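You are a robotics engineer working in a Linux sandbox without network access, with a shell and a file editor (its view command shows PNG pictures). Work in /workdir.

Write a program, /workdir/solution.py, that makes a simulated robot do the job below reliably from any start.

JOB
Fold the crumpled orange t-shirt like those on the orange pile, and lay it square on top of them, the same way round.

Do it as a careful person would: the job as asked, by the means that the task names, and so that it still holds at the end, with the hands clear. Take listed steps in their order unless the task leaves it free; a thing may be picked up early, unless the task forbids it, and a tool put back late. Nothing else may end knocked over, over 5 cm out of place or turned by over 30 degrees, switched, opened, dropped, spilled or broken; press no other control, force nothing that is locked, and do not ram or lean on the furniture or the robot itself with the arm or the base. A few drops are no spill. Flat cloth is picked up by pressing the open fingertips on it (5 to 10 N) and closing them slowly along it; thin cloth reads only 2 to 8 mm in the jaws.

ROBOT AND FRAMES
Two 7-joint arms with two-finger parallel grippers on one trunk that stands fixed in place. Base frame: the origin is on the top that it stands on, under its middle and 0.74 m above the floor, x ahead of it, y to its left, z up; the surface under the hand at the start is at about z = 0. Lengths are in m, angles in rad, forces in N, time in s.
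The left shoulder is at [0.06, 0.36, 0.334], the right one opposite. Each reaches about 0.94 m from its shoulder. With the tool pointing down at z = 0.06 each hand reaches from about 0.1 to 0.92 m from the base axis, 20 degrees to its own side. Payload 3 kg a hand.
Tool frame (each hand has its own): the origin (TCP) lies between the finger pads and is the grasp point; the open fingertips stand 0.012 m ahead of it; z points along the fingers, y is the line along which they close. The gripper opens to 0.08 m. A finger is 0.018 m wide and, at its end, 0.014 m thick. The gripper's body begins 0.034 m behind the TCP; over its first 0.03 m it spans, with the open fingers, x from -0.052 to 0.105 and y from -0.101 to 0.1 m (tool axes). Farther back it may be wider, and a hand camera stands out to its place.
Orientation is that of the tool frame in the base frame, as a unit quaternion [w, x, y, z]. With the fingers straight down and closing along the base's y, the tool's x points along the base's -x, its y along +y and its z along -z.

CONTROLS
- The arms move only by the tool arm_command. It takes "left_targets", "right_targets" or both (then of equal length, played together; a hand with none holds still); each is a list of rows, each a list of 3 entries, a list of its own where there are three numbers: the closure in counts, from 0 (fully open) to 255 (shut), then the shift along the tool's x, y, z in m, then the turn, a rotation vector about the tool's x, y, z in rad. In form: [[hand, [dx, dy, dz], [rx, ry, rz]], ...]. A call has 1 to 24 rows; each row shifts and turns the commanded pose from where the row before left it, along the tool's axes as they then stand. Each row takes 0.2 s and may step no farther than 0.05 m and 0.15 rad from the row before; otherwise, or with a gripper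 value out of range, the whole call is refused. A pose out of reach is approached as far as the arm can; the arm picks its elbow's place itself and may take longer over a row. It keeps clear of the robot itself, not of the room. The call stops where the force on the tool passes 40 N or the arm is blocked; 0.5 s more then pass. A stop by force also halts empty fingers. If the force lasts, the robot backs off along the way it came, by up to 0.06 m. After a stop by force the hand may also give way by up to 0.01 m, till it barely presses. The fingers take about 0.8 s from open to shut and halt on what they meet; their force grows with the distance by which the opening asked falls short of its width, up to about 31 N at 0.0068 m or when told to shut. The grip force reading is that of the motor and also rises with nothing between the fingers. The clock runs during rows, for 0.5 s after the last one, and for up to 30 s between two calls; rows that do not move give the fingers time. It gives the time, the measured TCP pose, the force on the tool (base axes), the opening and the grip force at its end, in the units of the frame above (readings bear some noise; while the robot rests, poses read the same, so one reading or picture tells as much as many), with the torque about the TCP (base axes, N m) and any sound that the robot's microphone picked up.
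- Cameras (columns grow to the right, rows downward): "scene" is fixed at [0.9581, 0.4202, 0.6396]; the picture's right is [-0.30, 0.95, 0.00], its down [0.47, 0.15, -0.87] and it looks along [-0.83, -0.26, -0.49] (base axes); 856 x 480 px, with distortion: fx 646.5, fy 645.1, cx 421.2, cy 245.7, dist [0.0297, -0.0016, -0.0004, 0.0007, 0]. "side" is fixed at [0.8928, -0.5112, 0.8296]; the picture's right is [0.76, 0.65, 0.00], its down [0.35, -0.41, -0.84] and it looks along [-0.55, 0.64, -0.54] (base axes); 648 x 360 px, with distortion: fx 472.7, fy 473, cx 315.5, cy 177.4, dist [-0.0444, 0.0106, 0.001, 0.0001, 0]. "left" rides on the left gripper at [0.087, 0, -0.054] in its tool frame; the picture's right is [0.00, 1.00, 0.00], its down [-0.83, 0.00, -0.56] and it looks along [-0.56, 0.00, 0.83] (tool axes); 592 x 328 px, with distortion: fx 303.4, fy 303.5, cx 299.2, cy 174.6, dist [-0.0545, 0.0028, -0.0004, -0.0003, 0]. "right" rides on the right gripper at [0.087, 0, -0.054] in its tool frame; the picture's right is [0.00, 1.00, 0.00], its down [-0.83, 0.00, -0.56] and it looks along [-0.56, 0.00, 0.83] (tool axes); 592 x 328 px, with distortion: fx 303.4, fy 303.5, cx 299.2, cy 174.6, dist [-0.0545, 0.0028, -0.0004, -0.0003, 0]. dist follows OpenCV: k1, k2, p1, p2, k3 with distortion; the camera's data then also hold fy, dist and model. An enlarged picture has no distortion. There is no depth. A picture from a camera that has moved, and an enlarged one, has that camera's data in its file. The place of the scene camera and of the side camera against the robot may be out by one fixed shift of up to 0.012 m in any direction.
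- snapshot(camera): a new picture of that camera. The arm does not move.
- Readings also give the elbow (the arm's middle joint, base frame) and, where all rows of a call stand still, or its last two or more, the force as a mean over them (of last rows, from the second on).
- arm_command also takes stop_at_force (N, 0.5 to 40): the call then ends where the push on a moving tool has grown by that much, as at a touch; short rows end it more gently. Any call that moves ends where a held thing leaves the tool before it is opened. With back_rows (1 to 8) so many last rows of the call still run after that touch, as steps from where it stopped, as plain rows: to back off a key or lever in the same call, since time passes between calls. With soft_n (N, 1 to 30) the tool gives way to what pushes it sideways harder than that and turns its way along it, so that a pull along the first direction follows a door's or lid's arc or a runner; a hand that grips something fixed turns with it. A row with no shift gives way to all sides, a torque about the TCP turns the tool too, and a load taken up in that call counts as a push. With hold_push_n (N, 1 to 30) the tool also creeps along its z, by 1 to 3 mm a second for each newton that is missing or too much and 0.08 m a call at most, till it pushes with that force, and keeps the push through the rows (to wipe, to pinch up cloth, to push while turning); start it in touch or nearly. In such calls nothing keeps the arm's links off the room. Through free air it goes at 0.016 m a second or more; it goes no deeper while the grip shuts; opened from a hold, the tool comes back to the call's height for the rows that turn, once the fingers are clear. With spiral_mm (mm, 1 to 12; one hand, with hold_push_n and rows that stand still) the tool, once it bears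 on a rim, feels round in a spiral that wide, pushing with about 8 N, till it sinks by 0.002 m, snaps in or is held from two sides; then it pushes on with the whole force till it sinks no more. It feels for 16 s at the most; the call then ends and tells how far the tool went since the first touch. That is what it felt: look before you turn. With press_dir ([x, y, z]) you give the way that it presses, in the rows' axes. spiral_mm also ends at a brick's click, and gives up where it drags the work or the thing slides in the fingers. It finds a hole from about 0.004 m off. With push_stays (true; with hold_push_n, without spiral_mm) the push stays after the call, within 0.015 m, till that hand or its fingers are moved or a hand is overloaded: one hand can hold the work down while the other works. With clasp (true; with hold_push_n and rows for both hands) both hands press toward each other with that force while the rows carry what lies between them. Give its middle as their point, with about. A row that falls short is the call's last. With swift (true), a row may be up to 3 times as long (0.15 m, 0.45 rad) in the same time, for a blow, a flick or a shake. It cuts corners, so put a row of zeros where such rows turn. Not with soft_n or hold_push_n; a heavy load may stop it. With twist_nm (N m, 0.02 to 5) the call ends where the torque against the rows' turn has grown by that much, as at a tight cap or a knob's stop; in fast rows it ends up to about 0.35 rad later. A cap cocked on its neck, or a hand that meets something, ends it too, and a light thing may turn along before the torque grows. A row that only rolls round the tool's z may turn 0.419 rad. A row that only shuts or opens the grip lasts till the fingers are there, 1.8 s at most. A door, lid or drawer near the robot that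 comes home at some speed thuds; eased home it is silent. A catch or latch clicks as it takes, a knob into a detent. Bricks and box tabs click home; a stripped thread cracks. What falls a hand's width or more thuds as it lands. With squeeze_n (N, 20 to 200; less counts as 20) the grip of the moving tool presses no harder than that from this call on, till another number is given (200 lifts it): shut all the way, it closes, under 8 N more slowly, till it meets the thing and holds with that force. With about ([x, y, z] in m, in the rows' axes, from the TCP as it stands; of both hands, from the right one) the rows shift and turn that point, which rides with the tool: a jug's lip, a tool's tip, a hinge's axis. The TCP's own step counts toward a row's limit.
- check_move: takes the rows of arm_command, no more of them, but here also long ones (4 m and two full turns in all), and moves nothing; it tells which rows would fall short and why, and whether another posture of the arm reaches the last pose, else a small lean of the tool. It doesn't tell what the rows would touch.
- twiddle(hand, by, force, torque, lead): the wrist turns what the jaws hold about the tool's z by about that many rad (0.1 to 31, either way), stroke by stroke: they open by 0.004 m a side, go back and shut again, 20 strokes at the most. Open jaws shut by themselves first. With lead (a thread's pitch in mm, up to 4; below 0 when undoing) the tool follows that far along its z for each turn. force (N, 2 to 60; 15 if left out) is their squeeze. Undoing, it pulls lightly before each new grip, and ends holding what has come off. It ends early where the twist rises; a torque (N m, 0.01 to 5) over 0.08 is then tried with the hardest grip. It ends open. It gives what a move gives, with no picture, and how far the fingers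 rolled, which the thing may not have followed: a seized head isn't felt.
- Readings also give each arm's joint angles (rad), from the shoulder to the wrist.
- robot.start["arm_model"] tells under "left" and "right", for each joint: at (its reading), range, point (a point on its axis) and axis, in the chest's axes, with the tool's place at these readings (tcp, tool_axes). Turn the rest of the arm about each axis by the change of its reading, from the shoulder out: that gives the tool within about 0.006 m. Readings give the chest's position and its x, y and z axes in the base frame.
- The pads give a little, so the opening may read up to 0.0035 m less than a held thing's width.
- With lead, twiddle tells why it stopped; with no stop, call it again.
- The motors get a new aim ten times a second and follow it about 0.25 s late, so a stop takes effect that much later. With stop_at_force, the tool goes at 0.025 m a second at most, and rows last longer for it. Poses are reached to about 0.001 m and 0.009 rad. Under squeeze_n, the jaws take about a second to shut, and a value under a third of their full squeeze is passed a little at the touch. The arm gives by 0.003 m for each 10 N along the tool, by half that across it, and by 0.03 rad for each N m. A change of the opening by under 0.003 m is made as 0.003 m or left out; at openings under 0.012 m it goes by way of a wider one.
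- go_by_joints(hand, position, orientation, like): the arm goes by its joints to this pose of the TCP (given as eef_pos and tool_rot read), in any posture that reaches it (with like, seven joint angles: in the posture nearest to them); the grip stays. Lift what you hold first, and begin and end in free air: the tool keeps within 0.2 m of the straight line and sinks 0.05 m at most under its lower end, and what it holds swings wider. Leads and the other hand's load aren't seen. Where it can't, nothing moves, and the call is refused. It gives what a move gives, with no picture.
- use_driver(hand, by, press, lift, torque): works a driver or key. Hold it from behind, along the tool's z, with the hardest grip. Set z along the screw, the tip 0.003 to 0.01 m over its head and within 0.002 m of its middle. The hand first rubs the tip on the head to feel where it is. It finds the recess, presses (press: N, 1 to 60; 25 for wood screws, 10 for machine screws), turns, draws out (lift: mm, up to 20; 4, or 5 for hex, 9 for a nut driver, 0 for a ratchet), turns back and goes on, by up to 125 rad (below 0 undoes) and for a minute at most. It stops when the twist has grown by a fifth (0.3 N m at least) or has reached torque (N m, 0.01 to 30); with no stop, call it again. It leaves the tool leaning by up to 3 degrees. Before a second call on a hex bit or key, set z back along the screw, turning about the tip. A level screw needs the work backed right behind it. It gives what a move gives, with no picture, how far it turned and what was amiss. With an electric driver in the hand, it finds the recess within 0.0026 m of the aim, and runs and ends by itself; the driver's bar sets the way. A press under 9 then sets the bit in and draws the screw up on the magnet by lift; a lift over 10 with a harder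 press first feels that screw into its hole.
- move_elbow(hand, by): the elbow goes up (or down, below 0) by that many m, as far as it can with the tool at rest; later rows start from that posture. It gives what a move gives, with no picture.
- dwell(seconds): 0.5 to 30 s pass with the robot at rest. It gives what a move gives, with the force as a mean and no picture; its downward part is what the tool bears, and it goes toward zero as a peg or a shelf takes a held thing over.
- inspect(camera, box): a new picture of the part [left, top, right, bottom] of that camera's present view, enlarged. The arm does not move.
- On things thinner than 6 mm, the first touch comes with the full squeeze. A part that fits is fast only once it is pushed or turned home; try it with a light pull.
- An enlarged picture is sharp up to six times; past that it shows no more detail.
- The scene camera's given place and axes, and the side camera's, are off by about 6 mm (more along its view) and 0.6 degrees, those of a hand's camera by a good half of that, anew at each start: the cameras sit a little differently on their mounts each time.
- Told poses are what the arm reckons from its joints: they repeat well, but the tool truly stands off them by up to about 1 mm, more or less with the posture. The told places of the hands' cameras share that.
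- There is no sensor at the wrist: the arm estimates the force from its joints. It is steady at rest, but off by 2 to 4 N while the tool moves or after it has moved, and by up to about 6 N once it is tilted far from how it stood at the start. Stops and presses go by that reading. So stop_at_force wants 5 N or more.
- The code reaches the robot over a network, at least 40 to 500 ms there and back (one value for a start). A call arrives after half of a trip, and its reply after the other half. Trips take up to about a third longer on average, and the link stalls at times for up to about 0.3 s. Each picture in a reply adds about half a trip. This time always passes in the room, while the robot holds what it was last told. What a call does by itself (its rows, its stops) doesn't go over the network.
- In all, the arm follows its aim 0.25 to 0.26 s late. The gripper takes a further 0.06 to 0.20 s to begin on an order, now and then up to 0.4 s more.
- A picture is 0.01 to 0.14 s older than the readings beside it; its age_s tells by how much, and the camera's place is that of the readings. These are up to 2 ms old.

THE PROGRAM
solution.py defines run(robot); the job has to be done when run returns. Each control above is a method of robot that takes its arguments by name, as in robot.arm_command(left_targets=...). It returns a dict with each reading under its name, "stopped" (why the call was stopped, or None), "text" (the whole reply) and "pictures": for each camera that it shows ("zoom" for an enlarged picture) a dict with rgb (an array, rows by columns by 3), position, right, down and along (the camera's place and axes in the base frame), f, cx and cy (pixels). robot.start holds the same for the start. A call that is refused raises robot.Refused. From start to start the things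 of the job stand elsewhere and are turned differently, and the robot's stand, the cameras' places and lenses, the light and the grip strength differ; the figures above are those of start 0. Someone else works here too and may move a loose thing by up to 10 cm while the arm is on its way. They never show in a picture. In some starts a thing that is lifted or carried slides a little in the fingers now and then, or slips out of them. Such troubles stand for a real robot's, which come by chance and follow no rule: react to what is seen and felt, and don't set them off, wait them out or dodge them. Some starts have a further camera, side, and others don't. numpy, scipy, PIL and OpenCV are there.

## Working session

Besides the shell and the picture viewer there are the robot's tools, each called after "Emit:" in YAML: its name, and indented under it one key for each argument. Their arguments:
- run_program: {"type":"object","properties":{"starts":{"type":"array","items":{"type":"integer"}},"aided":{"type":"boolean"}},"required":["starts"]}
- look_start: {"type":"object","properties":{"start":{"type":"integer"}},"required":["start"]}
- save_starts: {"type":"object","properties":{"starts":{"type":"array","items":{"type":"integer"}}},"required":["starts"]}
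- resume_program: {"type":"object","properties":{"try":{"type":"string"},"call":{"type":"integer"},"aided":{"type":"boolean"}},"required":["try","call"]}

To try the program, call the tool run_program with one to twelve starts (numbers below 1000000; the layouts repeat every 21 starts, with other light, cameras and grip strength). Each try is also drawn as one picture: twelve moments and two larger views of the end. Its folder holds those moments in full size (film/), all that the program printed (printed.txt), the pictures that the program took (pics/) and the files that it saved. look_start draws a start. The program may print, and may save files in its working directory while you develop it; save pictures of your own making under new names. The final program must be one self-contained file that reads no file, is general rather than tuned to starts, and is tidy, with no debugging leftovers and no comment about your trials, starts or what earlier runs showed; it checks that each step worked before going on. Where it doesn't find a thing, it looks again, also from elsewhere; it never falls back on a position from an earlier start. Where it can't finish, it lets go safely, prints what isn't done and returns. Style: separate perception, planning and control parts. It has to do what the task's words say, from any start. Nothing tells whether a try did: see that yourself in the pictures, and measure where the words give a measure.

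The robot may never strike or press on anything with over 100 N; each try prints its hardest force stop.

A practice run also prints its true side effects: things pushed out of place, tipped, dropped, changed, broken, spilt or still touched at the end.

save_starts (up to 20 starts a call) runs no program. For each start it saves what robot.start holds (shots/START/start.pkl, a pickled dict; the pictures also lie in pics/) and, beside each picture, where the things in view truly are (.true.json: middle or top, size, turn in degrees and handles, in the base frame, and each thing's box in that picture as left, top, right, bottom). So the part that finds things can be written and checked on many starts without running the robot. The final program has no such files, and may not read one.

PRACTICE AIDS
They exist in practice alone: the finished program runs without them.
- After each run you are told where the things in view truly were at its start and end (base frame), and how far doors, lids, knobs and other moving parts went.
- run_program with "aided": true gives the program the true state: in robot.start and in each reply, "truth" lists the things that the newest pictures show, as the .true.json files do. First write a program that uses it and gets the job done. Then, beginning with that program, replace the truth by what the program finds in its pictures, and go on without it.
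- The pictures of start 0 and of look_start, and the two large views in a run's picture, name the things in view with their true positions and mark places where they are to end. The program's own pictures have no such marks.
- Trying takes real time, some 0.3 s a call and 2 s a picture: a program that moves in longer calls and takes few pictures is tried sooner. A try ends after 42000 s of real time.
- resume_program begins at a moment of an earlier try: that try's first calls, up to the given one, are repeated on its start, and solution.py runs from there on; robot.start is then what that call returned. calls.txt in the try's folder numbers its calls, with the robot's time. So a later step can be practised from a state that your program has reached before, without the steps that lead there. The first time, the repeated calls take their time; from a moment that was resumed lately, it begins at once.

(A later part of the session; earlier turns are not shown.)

```bash
cd /workdir; cat dev/cloth.py; cat dev/mock.py; cat dev/runlocal.py
```

```text
import numpy as np, cv2
from scipy.spatial import Delaunay
from jit import jit
@jit
def integrate(x:'V',xp:'V',v:'V',nrm:'V',w:'F',tgt:'V',n:'i',dt:'f',damp:'f',air:'f',frac:'f'):
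    g=vec(0.0,0.0,-9.81)*dt
    for i in range(n):
        xp[i]=x[i]
        if w[i]>0.0:
            m=nrm[i]; u=v[i]*damp+g; s=dot(u,m)
            x[i]+=(u-m*(s*min(air*(abs(s)+0.15),0.5)))*dt
        else: x[i]+=(tgt[i]-x[i])*frac
    return 0
@jit
def stretch(x:'V',xp:'V',w:'F',E:'I',L:'F',n:'i',alpha:'f',soft:'f',visc:'f',f:'V'):
    for e in range(n):
        a=E[e+e]; b=E[e+e+1]; wa=w[a]; wb=w[b]; d=x[b]-x[a]; l=sqrt(dot(d,d))+1e-9; c=l-L[e]
        if c<0.0: c*=soft
        d=d*(c/(l*(wa+wb+alpha)))+(d-xp[b]+xp[a])*visc
        x[a]+=d*wa; x[b]-=d*wb; f[a]+=d; f[b]-=d
    return 0
@jit
def bend(x:'V',w:'F',B:'I',K:'V',n:'i',k:'f'):
    for e in range(n):
        j=e*4; a=B[j]; b=B[j+1]; c=B[j+2]; d=B[j+3]; q=K[e]
        s=(x[a]*X(q)+x[b]*Y(q)+x[c]*Z(q)+x[d]*W(q))*k
        x[a]-=s*(X(q)*w[a]); x[b]-=s*(Y(q)*w[b]); x[c]-=s*(Z(q)*w[c]); x[d]-=s*(W(q)*w[d])
    return 0
@jit
def broad(x:'V',uv:'V',w:'F',T:'I',n:'i',nt:'i',head:'I',nxt:'I',P:'I',start:'I',cap:'i',cell:'f',r:'f',near:'f'):
    for i in range(32768): head[i]=-1
    for i in range(n):
        p=x[i]/cell; h=((toi(X(p))&31)<<10)|((toi(Y(p))&31)<<5)|(toi(Z(p))&31); nxt[i]=head[h]; head[h]=i
    m=0
    for t in range(nt):
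        start[t]=m; a=T[t*3]; b=T[t*3+1]; c=T[t*3+2]; A=x[a]; e1=x[b]-A; e2=x[c]-A
        lo=(min(min(A,x[b]),x[c])-r)/cell; hi=(max(max(A,x[b]),x[c])+r)/cell
        N=cross(e1,e2); ar=sqrt(dot(N,N))+1e-12; N=N/ar; g1=cross(e2,N)/ar; g2=cross(N,e1)/ar; cu=(uv[a]+uv[b]+uv[c])/3.0; mg=-r*45.0
        for i in range(toi(X(lo)),toi(X(hi))+1):
            for j in range(toi(Y(lo)),toi(Y(hi))+1):
                for k in range(toi(Z(lo)),toi(Z(hi))+1):
                    q=head[((i&31)<<10)|((j&31)<<5)|(k&31)]
                    while q>=0:
                        d=x[q]-A
                        if abs(dot(d,N))<r+0.002:
                            u=dot(d,g1); v=dot(d,g2)
                            if u>mg and v>mg and 1.0-u-v>mg and q!=a and q!=b and q!=c and m<cap:
                                d=uv[q]-cu
                                if dot(d,d)>near: P[m]=q; m+=1
                        q=nxt[q]
    start[nt]=m
    return m
@jit
def narrow(x:'V',xp:'V',w:'F',T:'I',nt:'i',P:'I',start:'I',th:'f',mu:'f',cap:'f'):
    for t in range(nt):
        if start[t]==start[t+1]: continue
        a=T[t*3]; b=T[t*3+1]; c=T[t*3+2]; A=x[a]; e1=x[b]-A; e2=x[c]-A
        N=cross(e1,e2); ar=1.0/(sqrt(dot(N,N))+1e-12); N=N*ar; g1=cross(e2,N)*ar; g2=cross(N,e1)*ar
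        for m in range(start[t],start[t+1]):
            q=P[m]; d=x[q]-A; u=dot(d,g1); v=dot(d,g2); s=1.0-u-v
            if min(min(u,v),s)<-0.12: continue
            h=dot(d,N)
            if abs(h)>th+th: continue
            d=x[q]-x[a]*s-x[b]*u-x[c]*v; h=dot(d,N); r=d-(xp[q]-xp[a]*s-xp[b]*u-xp[c]*v); hr=dot(r,N); sg=1.0
            if h-hr<0.0: sg=-1.0
            pen=th-h*sg
            if pen<=0.0: continue
            pen=min(pen,max(0.0,-hr*sg)+cap); r=r-N*hr
            h=sqrt(dot(r,r))+1e-12; h=min(1.0,mu*pen/h); d=(N*(pen*sg)-r*h)/(w[q]+w[a]*s*s+w[b]*u*u+w[c]*v*v+0.05)
            x[q]+=d*w[q]; x[a]-=d*(w[a]*s); x[b]-=d*(w[b]*u); x[c]-=d*(w[c]*v)
    return 0
@jit
def boxes(x:'V',xp:'V',w:'F',n:'i',B:'V',nb:'i',t:'f'):
    for b in range(nb):
        j=b*7; c=B[j]+B[j+5]*t; e0=B[j+1]; e1=B[j+2]; e2=B[j+3]; H=B[j+4]; rad=X(B[j+6]); mu=Y(B[j+6]); R2=Z(B[j+6])
        for i in range(n):
            d=x[i]-c
            if dot(d,d)>R2 or w[i]==0.0: continue
            l=vec(dot(d,e0),dot(d,e1),dot(d,e2)); o=l-max(min(l,H),-H); s=dot(o,o)
            if s>rad*rad: continue
            if s>1e-14: s=sqrt(s); o=o/s; pen=rad-s
            else:
                q=H-abs(l); pen=min(min(X(q),Y(q)),Z(q)); o=l/(abs(l)+1e-12)
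                if X(q)==pen: o=o*vec(1.0,0.0,0.0)
                elif Y(q)==pen: o=o*vec(0.0,1.0,0.0)
                else: o=o*vec(0.0,0.0,1.0)
                pen+=rad
            pen=min(pen,0.0015); N=e0*X(o)+e1*Y(o)+e2*Z(o); r=x[i]-xp[i]-B[j+5]; r=r-N*dot(r,N)
            s=sqrt(dot(r,r))+1e-12; s=min(1.0,mu*pen/s); x[i]+=N*pen-r*s
    return 0
@jit
def finish(x:'V',xp:'V',v:'V',n:'i',idt:'f'):
    for i in range(n):
        u=(x[i]-xp[i])*idt; s=sqrt(dot(u,u))+1e-9; v[i]=u*min(1.0,2.5/s)
    return 0
@jit
def normals(x:'V',T:'I',n:'i',nt:'i',N:'V'):
    for i in range(n): N[i]=0.0
    for t in range(nt):
        a=T[t*3]; b=T[t*3+1]; c=T[t*3+2]; m=cross(x[b]-x[a],x[c]-x[a]); N[a]+=m; N[b]+=m; N[c]+=m
    for i in range(n): m=N[i]; N[i]=m/(sqrt(dot(m,m))+1e-12)
    return 0
@jit
def raster(p:'V',T:'I',nt:'i',Wd:'i',Ht:'i',out:'V',ids:'I',base:'i'):
    for t in range(nt):
        A=p[T[t*3]]; B=p[T[t*3+1]]; C=p[T[t*3+2]]; lo=min(min(A,B),C); hi=max(max(A,B),C)
        if Z(lo)<=0.0: continue
        e1=B-A; e2=C-A; det=X(e1)*Y(e2)-Y(e1)*X(e2)
        if abs(det)<1e-9: continue
        for j in range(max(0,toi(Y(lo))+1),min(Ht,toi(Y(hi))+1)):
            dy=tof(j)-Y(A)
            for i in range(max(0,toi(X(lo))+1),min(Wd,toi(X(hi))+1)):
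                dx=tof(i)-X(A); u=(dx*Y(e2)-dy*X(e2))/det; v=(dy*X(e1)-dx*Y(e1))/det
                if min(min(u,v),1.0-u-v)<-1e-5: continue
                z=Z(A)+Z(e1)*u+Z(e2)*v; k=j*Wd+i
                if z>Z(out[k]): out[k]=vec(u,v,z); ids[k]=t+base
    return 0
f32=lambda a:np.ascontiguousarray(a,np.float32); i32=lambda a:np.ascontiguousarray(a,np.int32)
def v4(a): a=np.asarray(a); return f32(np.concatenate([a,np.zeros(a.shape[:-1]+(4-a.shape[-1],))],-1))
DIM=dict(hem=(0.175,0),pit=(0.175,0.275),cuff=(0.214,0.262),tip=(0.268,0.353),sh=(0.16,0.428),neck=(0.056,0.475),front=0.02,back=0.02,print_y=0.297)
def mesh(h=0.017,D=DIM,layers=2):
    pts=[];index={};tris=[];side=[];uvs=[]
    def line(a,b): a,b=np.array(a,float),np.array(b,float); k=max(1,round(np.linalg.norm(b-a)/h)); return [a+(b-a)*i/k for i in range(k)]
    m=lambda p:(-p[0],p[1])
    for s in (1,-1)[:layers]:
        nx,ny=D['neck']; dep=D['front'] if s>0 else D['back']; k=round((2*nx+1.1*dep)/h)
        segs=[(line(m(D['hem']),D['hem']),0),(line(D['hem'],D['pit']),1),(line(D['pit'],D['cuff']),1),(line(D['cuff'],D['tip']),0),(line(D['tip'],D['sh']),1),(line(D['sh'],D['neck']),1),
              ([np.array([nx*np.cos(a),ny-dep*np.sin(a)]) if s>0 else np.array([nx*(1-2*a/np.pi),ny-dep*np.sin(a)]) for a in np.arange(k)*np.pi/k],0),
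              (line(m(D['neck']),m(D['sh'])),1),(line(m(D['sh']),m(D['tip'])),1),(line(m(D['tip']),m(D['cuff'])),0),(line(m(D['cuff']),m(D['pit'])),1),(line(m(D['pit']),m(D['hem'])),1)]
        Bd=np.array([p for l,_ in segs for p in l]); seam=[bool(k or i==0) for l,k in segs for i in range(len(l))]; poly=f32(Bd*1000)
        inn=[(x+h/2*(j%2)+s*h/4,y+(s>0)*h*0.29) for j,y in enumerate(np.arange(h*0.75,0.7,h*0.866)) for x in np.arange(-0.45,0.45,h)]
        inn=np.array([p for p in inn if cv2.pointPolygonTest(poly,(p[0]*1000,p[1]*1000),True)>h*600]); P=np.vstack([Bd,inn])
        for it in range(6):
            T=np.array([t for t in Delaunay(P).simplices if cv2.pointPolygonTest(poly,tuple(map(float,P[t].mean(0)*1000)),True)>1.0])
            if it<5:
                S=np.zeros_like(P);c=np.zeros(len(P))
                for a in range(3): np.add.at(S,T[:,a],P[T].mean(1)); np.add.at(c,T[:,a],1)
                P[len(Bd):]=(S/np.maximum(c,1)[:,None])[len(Bd):]
        ids=[]
        for i,p in enumerate(P):
            sm=i<len(Bd) and seam[i]; key=tuple(np.round(p,5))+((0,) if sm else (s,))
            if key not in index: index[key]=len(pts); pts.append([p[0],p[1],0 if sm else s])
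            ids.append(index[key])
        T=np.array(ids)[T]; tris+=list(T if s>0 else T[:,::-1]); side+=[s]*len(T)
    return np.array(pts),np.array(tris),np.array(side)
class Cloth:
    def __init__(s,bendk=0.012,mu=0.5,mu_table=0.5,air=4.0,D=DIM,layers=1,h=0.014):
        s.D=D; s.layers=layers; s.h=h; s.rest,T,s.side=mesh(h,D,layers); s.T=i32(T); s.n=len(s.rest); R=s.rest[:,:2]; s.th=0.0024 if layers==2 else 0.0042
        if layers==1: s.rest[:,2]=0
        ed={}
        for ti,t in enumerate(T):
            for k in range(3): ed.setdefault(tuple(sorted((t[k],t[(k+1)%3]))),[]).append((t[(k+2)%3],s.side[ti]))
        E=np.array(list(ed)); E=E[np.random.RandomState(0).permutation(len(E))]; s.E=i32(E); s.L=f32(np.linalg.norm(R[E[:,0]]-R[E[:,1]],axis=1)); s.E2=i32(E[::-1]); s.L2=f32(s.L[::-1])
        B=[];K=[]
        for (a,b),o in ed.items():
            if len(o)==2 and o[0][1]==o[1][1]:
                q=[a,b,o[0][0],o[1][0]]; B.append(q); K.append(np.linalg.svd(np.c_[R[q],np.ones(4)].T)[2][-1])
        p=np.random.RandomState(0).permutation(len(B)); s.B=i32(np.array(B)[p]); s.K=f32(np.array(K)[p])
        s.x=v4(s.rest*[1,1,0.0015]+[0,0,0.003]); s.xp=s.x.copy(); s.v=s.x*0; s.N=s.x*0; s.f=s.x*0; s.tgt=s.x*0; s.w=np.ones(s.n,np.float32)
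        s.uv=v4(s.rest*[1,1,0.02]); s.bendk,s.mu,s.mu_table,s.air=bendk,mu,mu_table,air
        s.head=np.zeros(32768,np.int32); s.nxt=np.zeros(s.n,np.int32); s.P=np.zeros(300000,np.int32); s.start=np.zeros(len(T)+1,np.int32); s.calm=0
        s.marks={k+sg:int(np.argmin(np.linalg.norm(R-np.array(D[k])*[m,1],axis=1))) for k in('hem','tip','sh','neck','cuff','pit') for sg,m in(('+',1),('-',-1))}
    def step(s,B,sub=10,dt=0.001):
        """B: (nb,7,4) boxes: centre, axes, half size, motion per substep, (radius, mu, reach^2)"""
        normals(s.x,s.T,s.n,len(s.T),s.N); s.f[:]=0; x,xp,w=s.x,s.xp,s.w
        vm=float(np.abs(s.v).max()); s.np=broad(x,s.uv,w,s.T,s.n,len(s.T),s.head,s.nxt,s.P,s.start,len(s.P),0.022,s.th+0.0016+min(0.006,vm*0.007),(s.h*1.25)**2)
        for k in range(sub):
            integrate(x,xp,s.v,s.N,w,s.tgt,s.n,dt,1-1.5*dt,s.air*dt,1/(sub-k))
            bend(x,w,s.B,s.K,len(s.B),s.bendk)
            stretch(x,xp,w,s.E,s.L,len(s.L),0.05,0.25,0.01,s.f); stretch(x,xp,w,s.E2,s.L2,len(s.L),0.05,0.25,0.01,s.f)
            narrow(x,xp,w,s.T,len(s.T),s.P,s.start,s.th,s.mu,0.0001)
            boxes(x,xp,w,s.n,B,len(B),float(k+1)); finish(x,xp,s.v,s.n,1/dt)
        s.f*=0.11/s.n/dt/dt/sub
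def box(c,R,H,rad,mu,move=(0,0,0)):
    return v4([c,R[:,0],R[:,1],R[:,2],H,move,[rad,mu,(np.linalg.norm(H)+rad)**2]])
"""Rough local stand-in for the robot: kinematic arms, XPBD cloth, simple renderer."""
import numpy as np, cv2, os, pickle, time, json
from scipy.spatial.transform import Rotation as Rot
from cloth import *; import kin, geo
SIDES=('left','right'); HERE=os.path.dirname(os.path.abspath(__file__))
CAM_P=np.array([0.087,0,-0.054]); CAM_R=np.array([[0,1,0],[-0.8266,0,-0.5628],[-0.5628,0,0.8266]])
CORN=np.array([[x,y,-.034] for x in(-.025,.025) for y in(-.1,0,.1)]+[[.105,0,-.04]])
PILES=[(.32,.53),(.37,.48),(.37,.58),(.37,.38),(.32,.38),(.32,.48),(.37,.38),(.37,.48),(.37,.48),(.37,.38),(.32,.38),(.32,.33),(.37,.43),(.37,.58),(.37,.48),(.37,.38),(.37,.38),(.37,.38),(.37,.38),(.37,.38),(.27,.53)]
def boxmesh(c,R,H,n=2):
    V=[];T=[];g=np.linspace(-1,1,n+1)
    for ax in range(3):
        for sg in(-1,1):
            o=len(V)
            for a in g:
                for b in g: V.append(np.roll([sg,a,b],ax))
            for i in range(n):
                for j in range(n): k=o+i*(n+1)+j; T+=[[k,k+1,k+n+1],[k+1,k+n+2,k+n+1]]
    return c+(np.array(V)*H)@R.T,np.array(T)
def capmesh(a,b,r):
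    d=b-a; L=np.linalg.norm(d); z=d/max(L,1e-9); x=np.cross(z,[0.3,0.5,0.8]); x/=np.linalg.norm(x); y=np.cross(z,x)
    prof=[(-r,0),(-.7*r,.7*r),(0,r),(L/3,r),(2*L/3,r),(L,r),(L+.7*r,.7*r),(L+r,0)]; an=np.arange(10)*np.pi/5
    V=np.concatenate([a+z*h+q*(np.outer(np.cos(an),x)+np.outer(np.sin(an),y)) for h,q in prof])
    return V,np.array([t for i in range(7) for j in range(10) for t in([i*10+j,i*10+(j+1)%10,i*10+10+j],[i*10+(j+1)%10,i*10+10+(j+1)%10,i*10+10+j])])
def heap(seed,c):
    f=f'{HERE}/heaps/{seed}_{c.n}.npy'
    if os.path.exists(f): return np.load(f)
    rs=np.random.RandomState(seed); B=f32([box([0,0,-0.02],np.eye(3),[2,2,0.02],0.0015,0.6)]); k=rs.randint(c.n); p0=c.x[k,:3].copy()
    c.w[k]=0; ph=rs.rand(4)*6.3
    for i in range(520):
        t=i/100; z=min(t*0.45,0.7) if t<2.4 else max(0.06,0.7-(t-2.4)*0.3); a=np.clip(t-2,0,1)*0.05
        c.tgt[k,:3]=[p0[0]+a*np.sin(3*t+ph[0]),p0[1]+a*np.sin(2.3*t+ph[1]),z+0.003]
        if i==460: c.w[k]=1
        c.step(B)
    x=c.x.copy(); x[:,:2]-=x[:,:2].mean(0); os.makedirs(HERE+'/heaps',exist_ok=True); np.save(f,x); return x
FLIP={'right':np.array([1,1,1,-1,1,-1,1.]),'left':np.array([-1,1,-1,-1,-1,-1,-1.])}; OFF=np.array([0,0,0,0,0,np.pi,np.pi/4])
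def reading(k,q): return (q-OFF)*FLIP[k]
RANGE=[[-2.86234,2.86234],[-1.72788,1.72788],[-2.86234,2.86234],[0.10472,3.03687],[-2.86234,2.86234],[-0.57596,3.12414],[-3.64774,2.07694]]
def arm_model(k,q):
    p,R,P,Z=kin.fk(k,q); o=[0,0,.334]
    return dict(at=reading(k,q).tolist(),range=RANGE,point=(P-o).tolist(),axis=(Z*FLIP[k][:,None]).tolist(),tcp=(p-o).tolist(),tool_axes=R.T.tolist())
def track(k,q,p,R):
    p0,R0,_,_=kin.fk(k,q); w=kin.logR(R0.T@R); n=int(max(np.linalg.norm(p-p0)/.02,np.linalg.norm(w)/.08))+1
    for i in range(1,n+1):
        g,G=p0+(p-p0)*i/n,R0@Rot.from_rotvec(w*i/n).as_matrix()
        for _ in range(3):
            a,A,P,Z=kin.fk(k,q); e=np.r_[g-a,kin.logR(G@A.T)]; J=np.vstack([np.cross(Z,a-P).T,Z.T]); q=np.clip(q+J.T@np.linalg.solve(J@J.T+1e-4*np.eye(6),e),kin.LO,np.minimum(kin.HI,[9,9,9,-.47,9,9,9]))
    a,A,_,_=kin.fk(k,q); return q,np.linalg.norm(a-p),np.linalg.norm(kin.logR(R@A.T))
class Robot:
    class Refused(Exception): pass
    def __init__(s,seed,out=None,flat=None,trouble=False,**kw):
        rs=s.rs=np.random.RandomState(seed+1000); s.out=out; s.trouble=trouble; s.frames=[]; s.warn=[]; s.calls=0; s.npic=0
        px,py=PILES[seed%21]; s.pile=np.array([px,py]); s.pile_yaw=np.radians(1); s.table=(px-0.43,px+0.37,py-1.06,py+0.14)
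        kw.setdefault('bendk',np.exp(rs.uniform(np.log(.012),np.log(.033)))); c=s.c=Cloth(**kw); a=rs.rand()*6.28; ctr=[px+rs.uniform(-.07,.03),py-rs.uniform(.35,.44),0]
        if flat is None: x=heap(seed%40,c)[:,:3]
        else: ctr=[flat[0],flat[1],0]; a=flat[2]; x=(s.c.rest-[0,0.245,0])*([1,1,.0015] if flat[3] else [-1,1,-.0015])+[0,0,.003]
        c.x[:,:3]=Rot.from_euler('z',a).apply(x)+ctr; c.v[:]=0
        s.t=0; s.ticks=0; s.trip=rs.uniform(.04,.5); s.strength=rs.uniform(15,34); s.cast=rs.uniform(.8,1.1)*rs.uniform(.94,1.06,3); s.H={}
        for k,y in zip(SIDES,(py-0.12,py-0.6)):
            p=np.array([rs.uniform(.45,.6),y,rs.uniform(.27,.37)]); R=np.diag([-1.,1,-1])
            s.H[k]=dict(cp=p.copy(),cR=R.copy(),p=p.copy(),R=R.copy(),m=p.copy(),mR=R.copy(),q=kin.ik(k,p,R)[0],w=0.08,cw=0.08,held=None,F=np.zeros(3),bias=rs.randn(3),
                        ep=rs.randn(3)*0.002,eR=Rot.from_rotvec(rs.randn(3)*0.0035).as_matrix(),ap=p.copy(),aR=R.copy())
        s.tex=s.texture(); s.start=s.reply(); s.start['pictures']={}; s.start.update({'arm_model':{k:arm_model(k,s.H[k]['q']) for k in SIDES},'chest position':[0,0,.334],'chest axes':np.eye(3).tolist()}); s.cpu=time.process_time()
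< truncated lines 238-245 >
...8,90)
            tex.append(im)
        return f32(tex)
    def render(s,cam,W,Ht):
        c=s.c; ms=[(c.x[:,:3],c.T,None)]
        for k,h in s.H.items():
            p,R=h['p'],h['R']
            for i,(a,b,r) in enumerate(kin.capsules(k,h['q'])[:9]): ms.append(capmesh(a,b,r)+((200,200,200),))
            ms.append(boxmesh(p+R@[0,0,-.066],R,[.03,.1,.032],4)+((200,200,200),))
            for sg in(-1,1): ms+=[boxmesh(p+R@[0,sg*(h['w']/2+.007),.001],R,[.009,.007,.011])+((50,48,46),),boxmesh(p+R@[0,sg*(h['w']/2+.016),-.02],R,[.01,.008,.018])+((160,163,160),)]
            if np.linalg.norm(cam['position']-p-R@CAM_P)>.02: ms.append(boxmesh(p+R@CAM_P,R,[.016]*3)+((30,30,30),))
        for a,b,r in kin.POLE: ms.append(capmesh(a,b,r)+((55,55,65),))
        PR=Rot.from_euler('z',s.pile_yaw).as_matrix(); ms.append(boxmesh(np.r_[s.pile,.0205],PR,[.116,.1,.0205],6)+((186,94,38),))
        V=np.concatenate([m[0] for m in ms]); o=np.cumsum([0]+[len(m[0]) for m in ms]); T=i32(np.concatenate([m[1]+k for m,k in zip(ms,o)])); part=np.concatenate([[i]*len(m[1]) for i,m in enumerate(ms)])
        uv=geo.project(cam,V); z=(V-cam['position'])@cam['along']; iz=np.where((z>.012)&(uv[:,0]>-9e3),1/np.maximum(z,1e-3),-1)
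        out=np.zeros((Ht*W,4),np.float32); ids=np.full(Ht*W,-1,np.int32); raster(v4(np.c_[uv,iz]),T,len(T),W,Ht,out,ids,0)
        U,Vv=np.meshgrid(np.arange(W),np.arange(Ht)); x=(U.ravel()-cam['cx'])/cam['f']; y=(Vv.ravel()-cam['cy'])/cam['f']
        if 'dist' in cam:
            k=1
            for _ in range(4): k=1+cam['dist'][0]*(x*x+y*y)/k**2
            x,y=x/k,y/k
        ray=np.outer(x,cam['right'])+np.outer(y,cam['down'])+cam['along']; d=np.where(ray[:,2]<-1e-3,-cam['position'][2]/np.minimum(ray[:,2],-1e-3),1e3); G=cam['position']+ray*d[:,None]
        tb=s.table; on=(G[:,0]>tb[0])&(G[:,0]<tb[1])&(G[:,1]>tb[2])&(G[:,1]<tb[3]); im=np.where(on[:,None],[155.,157,148],[52.,88,54]); depth=np.where(on,d,3.)
        m=(ids>=0)&(out[:,2]*depth>.999); t=T[ids[m]]; b=np.c_[1-out[m,0]-out[m,1],out[m,:2]]; pt=part[ids[m]]; depth[m]=1/out[m,2]
        N=np.cross(V[t[:,1]]-V[t[:,0]],V[t[:,2]]-V[t[:,0]]); N/=np.linalg.norm(N,axis=1,keepdims=True)+1e-12; back=(N*ray[m]).sum(1)>0; N*=-np.sign((N*ray[m]).sum(1))[:,None]
        col=np.array([q[2] or (0,0,0) for q in ms],float)[pt]; cl=pt==0; r=(c.rest[t[cl]]*b[cl][...,None]).sum(1)
        col[cl]=s.tex[(c.side[ids[m][cl]]<0)*1 if c.layers==2 else back[cl]*1,np.clip(r[:,1]*1000,0,599).astype(int),np.clip(r[:,0]*1000+400,0,799).astype(int)]
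        pl=(pt==len(ms)-1)&(N[:,2]>.9); r=((V[t[pl]]*b[pl][...,None]).sum(1)-np.r_[s.pile,0])@PR
        col[pl]=s.tex[0,np.clip((c.D['neck'][1]-.116-r[:,0])*1000,0,599).astype(int),(r[:,1]*1000+400).astype(int)]
        im[m]=col*(.62+.38*N@[.25,.15,.956])[:,None]; im=f32(im.reshape(Ht,W,3)); depth=f32(depth.reshape(Ht,W))
        ao=np.clip((depth-cv2.GaussianBlur(np.minimum(depth,3),(0,0),4))/.03,0,1)*(depth<2.9); im*=(1-.35*ao)[...,None]
        return im
    def picture(s,k,box_=None):
        h=s.H[k]; mk=lambda p,R:dict(position=h['p']+h['R']@p,**dict(zip(('right','down','along'),R@h['R'].T)))
        lens=dict(f=303.4,fy=303.4,cx=299.2,cy=174.6,dist=np.array([-.0545,0,0,0,0]),model='radial')
        if box_ is not None:
            l,t,r,b=box_; z=min(592/(r-l),328/(b-t))*.97; lens=dict(f=303.4*z,cx=296-((l+r)/2-299.2)*z,cy=164-((t+b)/2-174.6)*z)
        im=s.render({**mk(CAM_P+h['ep'],CAM_R@h['eR']),**lens},592,328); im=cv2.GaussianBlur(im,(0,0),.9)*s.cast+s.rs.randn(328,592,1)*2
        pic={**mk(CAM_P,CAM_R),**lens,'rgb':np.clip(im,0,255).astype(np.uint8),'age_s':.03}; return pic
    def overview(s):
        p=np.array([1.35,-0.35,1.05]); a=np.array([.35,0,.17])-p; a/=np.linalg.norm(a); r=np.cross(a,[0,0,1]); r/=np.linalg.norm(r)
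        im=np.clip(s.render(dict(position=p,right=r,down=np.cross(a,r),along=a,f=330,cx=140,cy=115),280,230),0,255).astype(np.uint8)
        cv2.putText(im,'%d %.0fs'%(s.calls,s.t),(2,12),0,.45,(255,255,0),1); return im
    def reply(s,stopped=None):
        d=dict(stopped=stopped,text='',clock=round(s.t,1),pictures={}); c=s.c
        for k,h in s.H.items():
            q=Rot.from_matrix(h['R']).as_quat(); d[k+'_eef_pos']=list(map(float,h['p'].round(4))); d[k+'_tool_rot']=list(map(float,q[[3,0,1,2]].round(3)))
            d[k+'_wrist_force']=d[k+'_mean force']=list(map(float,(h['F']+h['bias']+s.rs.randn(3)*.8).round(1))); d[k+'_width']=round(h['w'],4); d[k+'_gripper_force']=s.strength if h['cw']<h['w']+1e-4<.02 else 0.1
            d[k+'_joint angles']=list(reading(k,h['q']).round(3))
        P=lambda k:list(map(float,c.x[c.marks[k],:3].round(3)))
        d['truth']=[dict(name='orange t-shirt',own_corners=[P('hem-'),P('hem+'),P('tip+'),P('tip-')],neck=list(map(float,((c.x[c.marks['neck+']]+c.x[c.marks['neck-']])[:3]/2).round(3))))]
        s.cpu=time.process_time(); return d
    def note(s,m): s.warn.append('call %d t=%.1f: %s'%(s.calls,s.t,m))
    def tick(s,push=()):
        c=s.c; tb=s.table; B=[box([(tb[0]+tb[1])/2,(tb[2]+tb[3])/2,-.02],np.eye(3),[(tb[1]-tb[0])/2,(tb[3]-tb[2])/2,.02],.0015,c.mu_table),
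           box(np.r_[s.pile,.0205],Rot.from_euler('z',s.pile_yaw).as_matrix(),[.108,.094,.0125],.009,.6),box([0,0,.3],np.eye(3),[0.005,0.005,.3],.045,.3)]
        B+=[box([.05,y,.2],np.eye(3),[.015,.005,.2],.07,.3) for y in(-.36,.36)]; active=False
        for k,h in s.H.items():
            p0=h['p'].copy()
            for a,b in(('m','ap'),('p','m')): h[a]=h[a]+(h[b]-h[a])*.085
            for a,b in(('mR','aR'),('R','mR')):
                w=kin.logR(h[a].T@h[b])
                if w@w>1e-10: h[a]=h[a]@Rot.from_rotvec(w*.085).as_matrix()
            p,R=h['p'],h['R']; low=p[2]+.012*R[2,2]-.009*abs(R[2,0])-(h['w']/2+.012)*abs(R[2,1]); fl=s.floor(p); h['press']=0
            cor=p+CORN@R.T
            if s.ticks%10==0 and any(q[2]<s.floor(q) for q in cor): s.note(k+' hand body hits at %s'%p.round(2))
            if low<fl: p[2]+=fl-low; h['press']=(p[2]-h['ap'][2])*3300
            if h['cw']<.012 and h['held'] is None and h['w']>.012:
                L=(c.x[:,:3]-p)@R; i=np.flatnonzero((abs(L[:,0])<.0105)&(abs(L[:,1])<h['w']/2+.011)&(L[:,2]>-.03)&(L[:,2]<.0145)&(c.w>0)); L=L[i]; E=L.copy()
                if len(i):
                    mid,half=(L[:,1].max()+L[:,1].min())/2,np.ptp(L[:,1])/2; E[:,1]=.002*(L[:,1]-mid)/max(half,.005); E[:,2]=np.maximum(-.03,np.minimum(L[:,2],.0095)-.85*np.maximum(0,half-.008-abs(L[:,1]-mid)))
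                h['held']=[i,L,E,h['w']]; c.w[i]=0; h['stop']=min(.012,.002+.0004*len(i)) if len(i) else 0
            if h['held'] is not None and h['cw']>h['w']+.002: s.drop(h); h['held']=None
            h['w']+=np.clip(max(h['cw'],h.get('stop',0) if h['held'] is not None else 0)-h['w'],-.001,.001)
            if h['held'] is not None and len(h['held'][0]):
                i,L,E,w0=h['held']; f=np.clip((w0-h['w'])/(w0-h['stop']),0,1); c.tgt[i,:3]=p+(L+(E-L)*f)@R.T; active=True; h['F']=h['F']*.8+.2*c.f[i,:3].sum(0)
                if f>=1 and np.linalg.norm(h['F'])>s.strength*.9 and not h['press']: s.note(k+' torn out'); s.drop(h)
                elif s.trouble and p[2]>.15 and s.rs.rand()<.00012: s.note(k+' slipped'); s.drop(h)
            else: h['F']=np.zeros(3)
            mv=(p-p0)/10; near=np.linalg.norm(c.x[:,:3]-p,axis=1).min()<.13; active|=near
            if near: B+=[box(p0+R@[0,0,-.066],R,[.02,.09,.022],.011,.3,mv),box(p0+R@[0,0,-.18],R,[.01,.01,.06],.04,.3,mv),box(p0+R@[.07,0,-.06],R,[.025,.005,.005],.011,.3,mv)]+[box(p0+R@[0,sg*(h['w']/2+.009),-.016],R,[.004,.002,.017],.005,.3,mv) for sg in(-1,1)]
        c.calm=0 if active or np.percentile(np.abs(c.v[:,:3]).max(1),99)>.01 else c.calm+1
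        if c.calm<20: c.step(f32(B)); s.busy=getattr(s,'busy',0)+.01
        s.t+=.01; s.ticks+=1
    def drop(s,h): i=h['held'][0]; s.c.w[i]=1; h['held'][0]=i[:0]; h['stop']=0
    def floor(s,p):
        tb=s.table
        if not(tb[0]<p[0]<tb[1] and tb[2]<p[1]<tb[3]): return -1
        return .041 if (abs(p[:2]-s.pile)<[.122,.1075]).all() else .0005
    def wait(s,t):
        for _ in range(int(round(t*100))): s.tick()
    def begin(s):
        if s.c.x[:,2].max()<-.3 or np.ptp(s.c.x[:,:3],axis=0).max()<.08 or s.t>400: raise RuntimeError('shirt lost or time up')
        s.calls+=1; s.wait(min(30,time.process_time()-s.cpu)+s.trip/2)
    def end(s,stopped=None):
        s.wait(s.trip/2)
        if s.out: s.frames.append(s.overview())
        return s.reply(stopped)
    def arm_command(s,left_targets=None,right_targets=None,swift=False,stop_at_force=None,hold_push_n=None,squeeze_n=None,push_stays=None):
        rows={k:r for k,r in zip(SIDES,(left_targets,right_targets)) if r is not None}; n=len(next(iter(rows.values()))); lim=3 if swift else 1
        json.dumps(rows)
        for r in rows.values():
            if len(r)!=n or not 1<=n<=24 or any(not 0<=g<=255 or np.linalg.norm(d)>.05*lim or np.linalg.norm(w)>(max(.419,.15*lim) if abs(w[0])+abs(w[1])<1e-9 else .15*lim) for g,d,w in r) or swift and hold_push_n: raise s.Refused('bad rows')
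        s.begin(); stopped=None; short=False; F0={k:s.H[k]['F'].copy() for k in rows}
        for i in range(n):
            old={};T=.2
            for k,r in rows.items():
                h=s.H[k]; g,d,w=r[i]; old[k]=(h['ap'].copy(),h['aR'].copy()); h['cp']=h['cp']+h['cR']@d; h['cR']=h['cR']@Rot.from_rotvec(w).as_matrix()
                q,e,er=track(k,h['q'],h['cp'],h['cR']); T=max(T,np.abs(q-h['q']).max()/2.2); h['q']=q; h['goal']=kin.fk(k,q)[:2] if e>.003 or er>.02 else (h['cp'].copy(),h['cR'].copy())
                if e>.006 or er>.05: short=True; h['cp'],h['cR']=h['goal'][0].copy(),h['goal'][1].copy(); s.note('%s short by %.3f m %.2f rad at %s q=%s'%(k,e,er,h['cp'].round(2),q.round(1)))
                cw=.08*(1-g/255)
                if abs(cw-h['cw'])>1e-4 and np.abs(np.r_[d,w]).max()<1e-6: T=max(T,abs(cw-h['w'])/.1+.2)
                h['cw']=cw
                if stop_at_force: T=max(T,np.linalg.norm(d)/.025)
            g=kin.clearance(s.H['left']['q'],s.H['right']['q'])
            if g[0]<.005: s.note('clearance %.3f %s %s L%s R%s'%(g[0],g[1],g[2],s.H['left']['cp'].round(2),s.H['right']['cp'].round(2)))
            m=int(round(T*100))
            for j in range(1,m+1):
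                for k in rows:
                    h=s.H[k]; p,R=old[k]
                    if hold_push_n and h.get('press',0)<hold_push_n: dz=h['cR'][:,2]*(.00016 if not h.get('press') else .00005); p+=dz; h['cp']=h['cp']+dz; h['goal']=(h['goal'][0]+dz,h['goal'][1])
                    h['ap']=p+(h['goal'][0]-p)*j/m; h['aR']=R@Rot.from_rotvec(kin.logR(R.T@h['goal'][1])*j/m).as_matrix()
                s.tick()
                if stop_at_force and any(np.linalg.norm(s.H[k]['F']-F0[k])+s.H[k]['press']>stop_at_force for k in rows): stopped='touch'
                if any(s.H[k]['press']>40 for k in rows): stopped='force'; s.note('pressed 40 N')
                if stopped: break
            if stopped:
                for k in rows: h=s.H[k]; h['cp']=h['p'].copy(); h['cR']=h['R'].copy(); h['ap']=h['p'].copy(); h['aR']=h['R'].copy()
                break
            if short: break
        s.wait(.5); return s.end(stopped)
    def check_move(s,**kw): return dict(text='',stopped=None)
    def move_elbow(s,hand,by):
        s.begin(); h=s.H[hand]; h['q']=kin.ik(hand,h['cp'],h['cR'],np.r_[h['q'][:2],h['q'][2]*.5,h['q'][3:]],80,.1)[0]; s.wait(1.5); return s.end()
    def go_by_joints(s,hand,position,orientation,like=None):
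        json.dumps([position,orientation,like]); s.begin(); h=s.H[hand]; R=Rot.from_quat(np.roll(orientation,-1)).as_matrix(); p=np.array(position)
        q,e,er=kin.ik(hand,p,R,np.array(like)*FLIP[hand]+OFF,80,0)
        if e>.003: raise s.Refused('no posture')
        h['q']=q; h['cp'],h['cR'],h['ap'],h['aR']=p.copy(),R.copy(),p.copy(),R.copy(); s.wait(1.5); return s.end()
    def dwell(s,seconds): s.begin(); s.wait(seconds); return s.end()
    def shot(s,name,k,box_=None):
        s.begin(); pic=s.picture(k,box_); s.wait(s.trip); s.npic+=1
        if s.out: cv2.imwrite(f'{s.out}/pics/{s.calls:03d}_{name}.png',pic['rgb'][:,:,::-1]); json.dump({a:np.asarray(b).tolist() for a,b in pic.items() if a!='rgb'},open(f'{s.out}/pics/{s.calls:03d}_{name}.json','w'))
        r=s.reply(); r['pictures']={name:pic}; return r
    def snapshot(s,camera): return s.shot(camera,camera if camera in SIDES else 'left')
    def inspect(s,camera,box): return s.shot('zoom',camera,box)
    def verdict(s):
        c=s.c; P=(c.x[:,:2]-s.pile)@Rot.from_euler('z',s.pile_yaw).as_matrix()[:2,:2]; lo,hi=P.min(0),P.max(0); edge=np.r_[lo+[.122,.1075],hi-[.122,.1075]]
        neck=(P[c.marks['neck+']]+P[c.marks['neck-']])/2; k=np.argmin(np.linalg.norm(c.rest-[0,c.D['print_y']+.08,1],axis=1)); top=c.x[np.linalg.norm(P-P[k],axis=1)<.012,2].max()-c.x[k,2]
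        if c.layers==1: top=max(0,top-.003)+(c.N[k,2]<.5)
        return dict(ok=bool(np.abs(edge).max()<.025 and np.abs(hi-lo-[.244,.215]).max()<.025 and top<.003 and abs(neck[1])<.025 and neck[0]<-.08),edges=(edge*1000).round().astype(int).tolist(),neck=(neck*1000).round().astype(int).tolist(),top=round(float(top),3),zmax=round(float(c.x[:,2].max()),3))
    def film(s,name='film',cols=7,first=0,most=35):
        F=s.frames[first:]; F=[F[int(i)] for i in np.linspace(0,len(F)-1,min(most,len(F)))]; F+=[F[0]*0]*(-len(F)%cols)
        cv2.imwrite(f'{s.out}/{name}.png',np.vstack([np.hstack(F[i:i+cols]) for i in range(0,len(F),cols)])[:,:,::-1])
import sys,os,time,shutil,traceback,contextlib,importlib.util,argparse
os.environ['OMP_NUM_THREADS']=os.environ['OPENBLAS_NUM_THREADS']='1'
sys.path.insert(0,os.path.dirname(os.path.abspath(__file__)))
import mock,pickle,cv2; cv2.setNumThreads(1)
ap=argparse.ArgumentParser(); ap.add_argument('seeds',nargs='+',type=int); ap.add_argument('-f',default='/workdir/dev/cur.py'); ap.add_argument('-k',default='{}'); ap.add_argument('-o',default='/workdir/local'); a=ap.parse_args()
src=open(a.f).read()
def one(seed):
    out=f'{a.o}/{seed}'; shutil.rmtree(out,ignore_errors=True); os.makedirs(out+'/pics'); os.chdir(out); t=time.time()
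    r=mock.Robot(seed,out,**eval(a.k)); ns={'__name__':'solution'}; err=''
    with open('printed.txt','w',buffering=1) as f, contextlib.redirect_stdout(f):
        try: exec(compile(src,a.f,'exec'),ns); ns['run'](r)
        except Exception: err=traceback.format_exc()[-600:]; print(err)
    r.wait(1); r.frames.append(r.overview()); r.film(); open('warn.txt','w').write('\n'.join(r.warn)); pickle.dump((r.c.x,r.frames),open('end.pkl','wb'))
    last=open('printed.txt').read().strip().split('\n')[-1][:100]
    print(seed,'sim %.0fs busy %.0fs real %.0fs'%(r.t,getattr(r,'busy',0),time.time()-t),r.verdict(),'warn',len(r.warn),'|',last,err,flush=True)
if len(a.seeds)==1: one(a.seeds[0])
else:
    import multiprocessing as mp
    with mp.Pool(2) as p: list(p.imap_unordered(one,a.seeds))
```

View /workdir/start0/pics/000_scene.png

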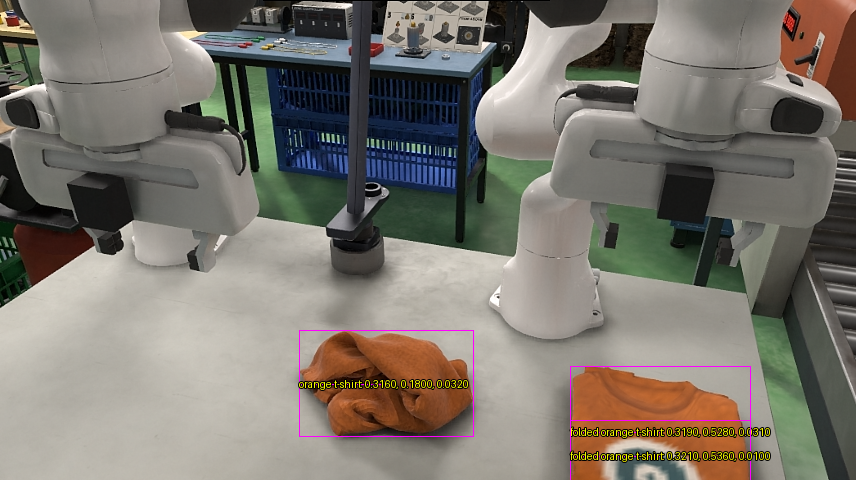

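```bash
cd /workdir; python3 dev/tp.py /tmp/a.png runs/007_start3 runs/007_start9 runs/007_start12 runs/007_start4 runs/007_start11 2>&1 | tail -30; cat /tmp/tr.py; cat dev/geo.py
```

```text
_start11 51 None 0.32 0.15 0.74
_start11 54 None 0.26 0.17 0.71
_start11 59 None 0.31 0.17 0.74
_start11 64 None 0.31 0.17 0.80
_start11 68 None 0.28 0.17 0.77
_start11 77 None 0.28 0.16 0.70
_start11 81 None 0.27 0.16 0.70
_start11 85 None 0.31 0.19 1.03
_start11 90 None 0.36 0.20 1.05
_start11 93 None 0.35 0.20 1.09
_start11 98 None 0.35 0.21 0.99
_start11 103 None 0.35 0.19 1.01
_start11 106 None 0.37 0.21 1.06
_start11 111 None 0.35 0.20 0.95
_start11 116 None 0.29 0.17 0.76
_start11 119 None 0.31 0.19 0.67
_start11 124 None 0.27 0.15 0.67
_start11 128 None 0.26 0.14 0.64
_start11 132 None 0.25 0.14 0.67
_start11 137 None 0.26 0.14 0.72
_start11 141 None 0.24 0.14 0.61
_start11 144 None 0.25 0.14 0.63
_start11 149 None 0.26 0.14 0.65
_start11 153 None 0.28 0.15 0.83
_start11 157 None 0.35 0.18 0.87
_start11 161 None 0.31 0.17 0.90
_start11 166 None 0.27 0.16 0.74
_start11 169 None 0.26 0.15 0.72
_start11 173 None 0.27 0.15 0.87
_start11 178 None 0.28 0.16 0.71
import sys; sys.path.insert(0,'/workdir/dev'); D=sys.argv[1:]; sys.argv=['x']
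from tp import *
ims=[]; B=(0.15,0.65,-0.42,0.18)
for d in D:
    for f in sorted(glob.glob(d+'/pics/*_left.png')):
        n=int(os.path.basename(f)[:3]); p=load(f)
        if n and p['position'][1]>0.3 and p['position'][2]<0.68 and not os.path.exists(f'{d}/pics/{n+1:03d}_right.png'):
            im=np.ascontiguousarray(geo.ortho(p,*B,res=0.002,z=.005)); r=find_shirt(View([p]),Box(np.array([.35,.45]),0,np.array([.3,.35])))
            if r: e=r[0].farthest(LEFTWARD); cv2.circle(im,px(e+.022*r[0].inward(e,.06),B),3,(0,255,0),1)
            cv2.putText(im,f'{d.split("start")[-1]}/{n}',(4,14),0,0.45,(255,255,255),1); ims.append(im)
sheet(ims,'/tmp/a.png',6)
import numpy as np, cv2, json, pickle, glob
def project(cam,P):
    P=np.asarray(P,float)-np.asarray(cam['position'])
    x=P@np.asarray(cam['right']);y=P@np.asarray(cam['down']);z=P@np.asarray(cam['along'])
    ok=z>1e-3; z=np.where(ok,z,1e-3)
    x=x/z;y=y/z
    r2=x*x+y*y
    if cam.get('dist') is not None:
        k1,k2,p1,p2,k3=cam['dist']
        s=1+k1*r2+k2*r2**2+k3*r2**3
        x,y=x*s+2*p1*x*y+p2*(r2+2*x*x),y*s+p1*(r2+2*y*y)+2*p2*x*y
    u=cam['f']*x+cam['cx'];v=cam.get('fy',cam['f'])*y+cam['cy']
    ok&=r2<2.5
    return np.stack([np.where(ok,u,-1e4),np.where(ok,v,-1e4)],-1)
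def ortho(cam,x0,x1,y0,y1,res=0.002,z=0.0):
    xs=np.arange(x1,x0,-res);ys=np.arange(y1,y0,-res)
    X,Y=np.meshgrid(xs,ys,indexing='ij')
    uv=project(cam,np.stack([X,Y,np.full_like(X,z)],-1)).astype(np.float32)
    return cv2.remap(cam['rgb'],uv[...,0],uv[...,1],cv2.INTER_LINEAR)
def grid(im,x0,x1,y0,y1,res=0.002,step=0.1):
    im=im.copy()
    for x in np.arange(np.ceil(x0/step)*step,x1,step):
        r=int(round((x1-x)/res)); im[r:r+1,::4]=(255,255,0); cv2.putText(im,f'{x:.1f}',(2,r-2),0,0.4,(255,255,0),1)
    for y in np.arange(np.ceil(y0/step)*step,y1,step):
        c=int(round((y1-y)/res)); im[::4,c:c+1]=(255,255,0); cv2.putText(im,f'{y:.1f}',(c+2,12),0,0.4,(255,255,0),1)
    return im
def load(path):
    cam=json.load(open(path[:-4]+'.json')); cam['rgb']=cv2.imread(path)[:,:,::-1].copy(); return cam
```

View /tmp/a.png

```text
read_image /tmp/a.png failed: ret.returncode=1, ret.stderr=b'convert: the picture is 1800x5250 pixels; each side may be at most 4096\n'
```

```bash
cd /workdir; python3 dev/tp.py /tmp/a.png runs/007_start3 runs/007_start9 runs/007_start12 >/dev/null 2>&1; python3 -c "
import cv2;print(cv2.imread('/tmp/a.png').shape)"; ls runs/007_start3 runs/007_start3/film; grep -c . runs/007_start3/log.txt
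```

```text
(1400, 1800, 3)
runs/007_start3:
calls.txt
film
film.png
log.txt
pics
printed.txt
solution.py

runs/007_start3/film:
00_0s.png
01_12s.png
02_33s.png
03_51s.png
04_69s.png
05_83s.png
06_104s.png
07_120s.png
08_144s.png
09_168s.png
10_207s.png
11_227s.png
259
```

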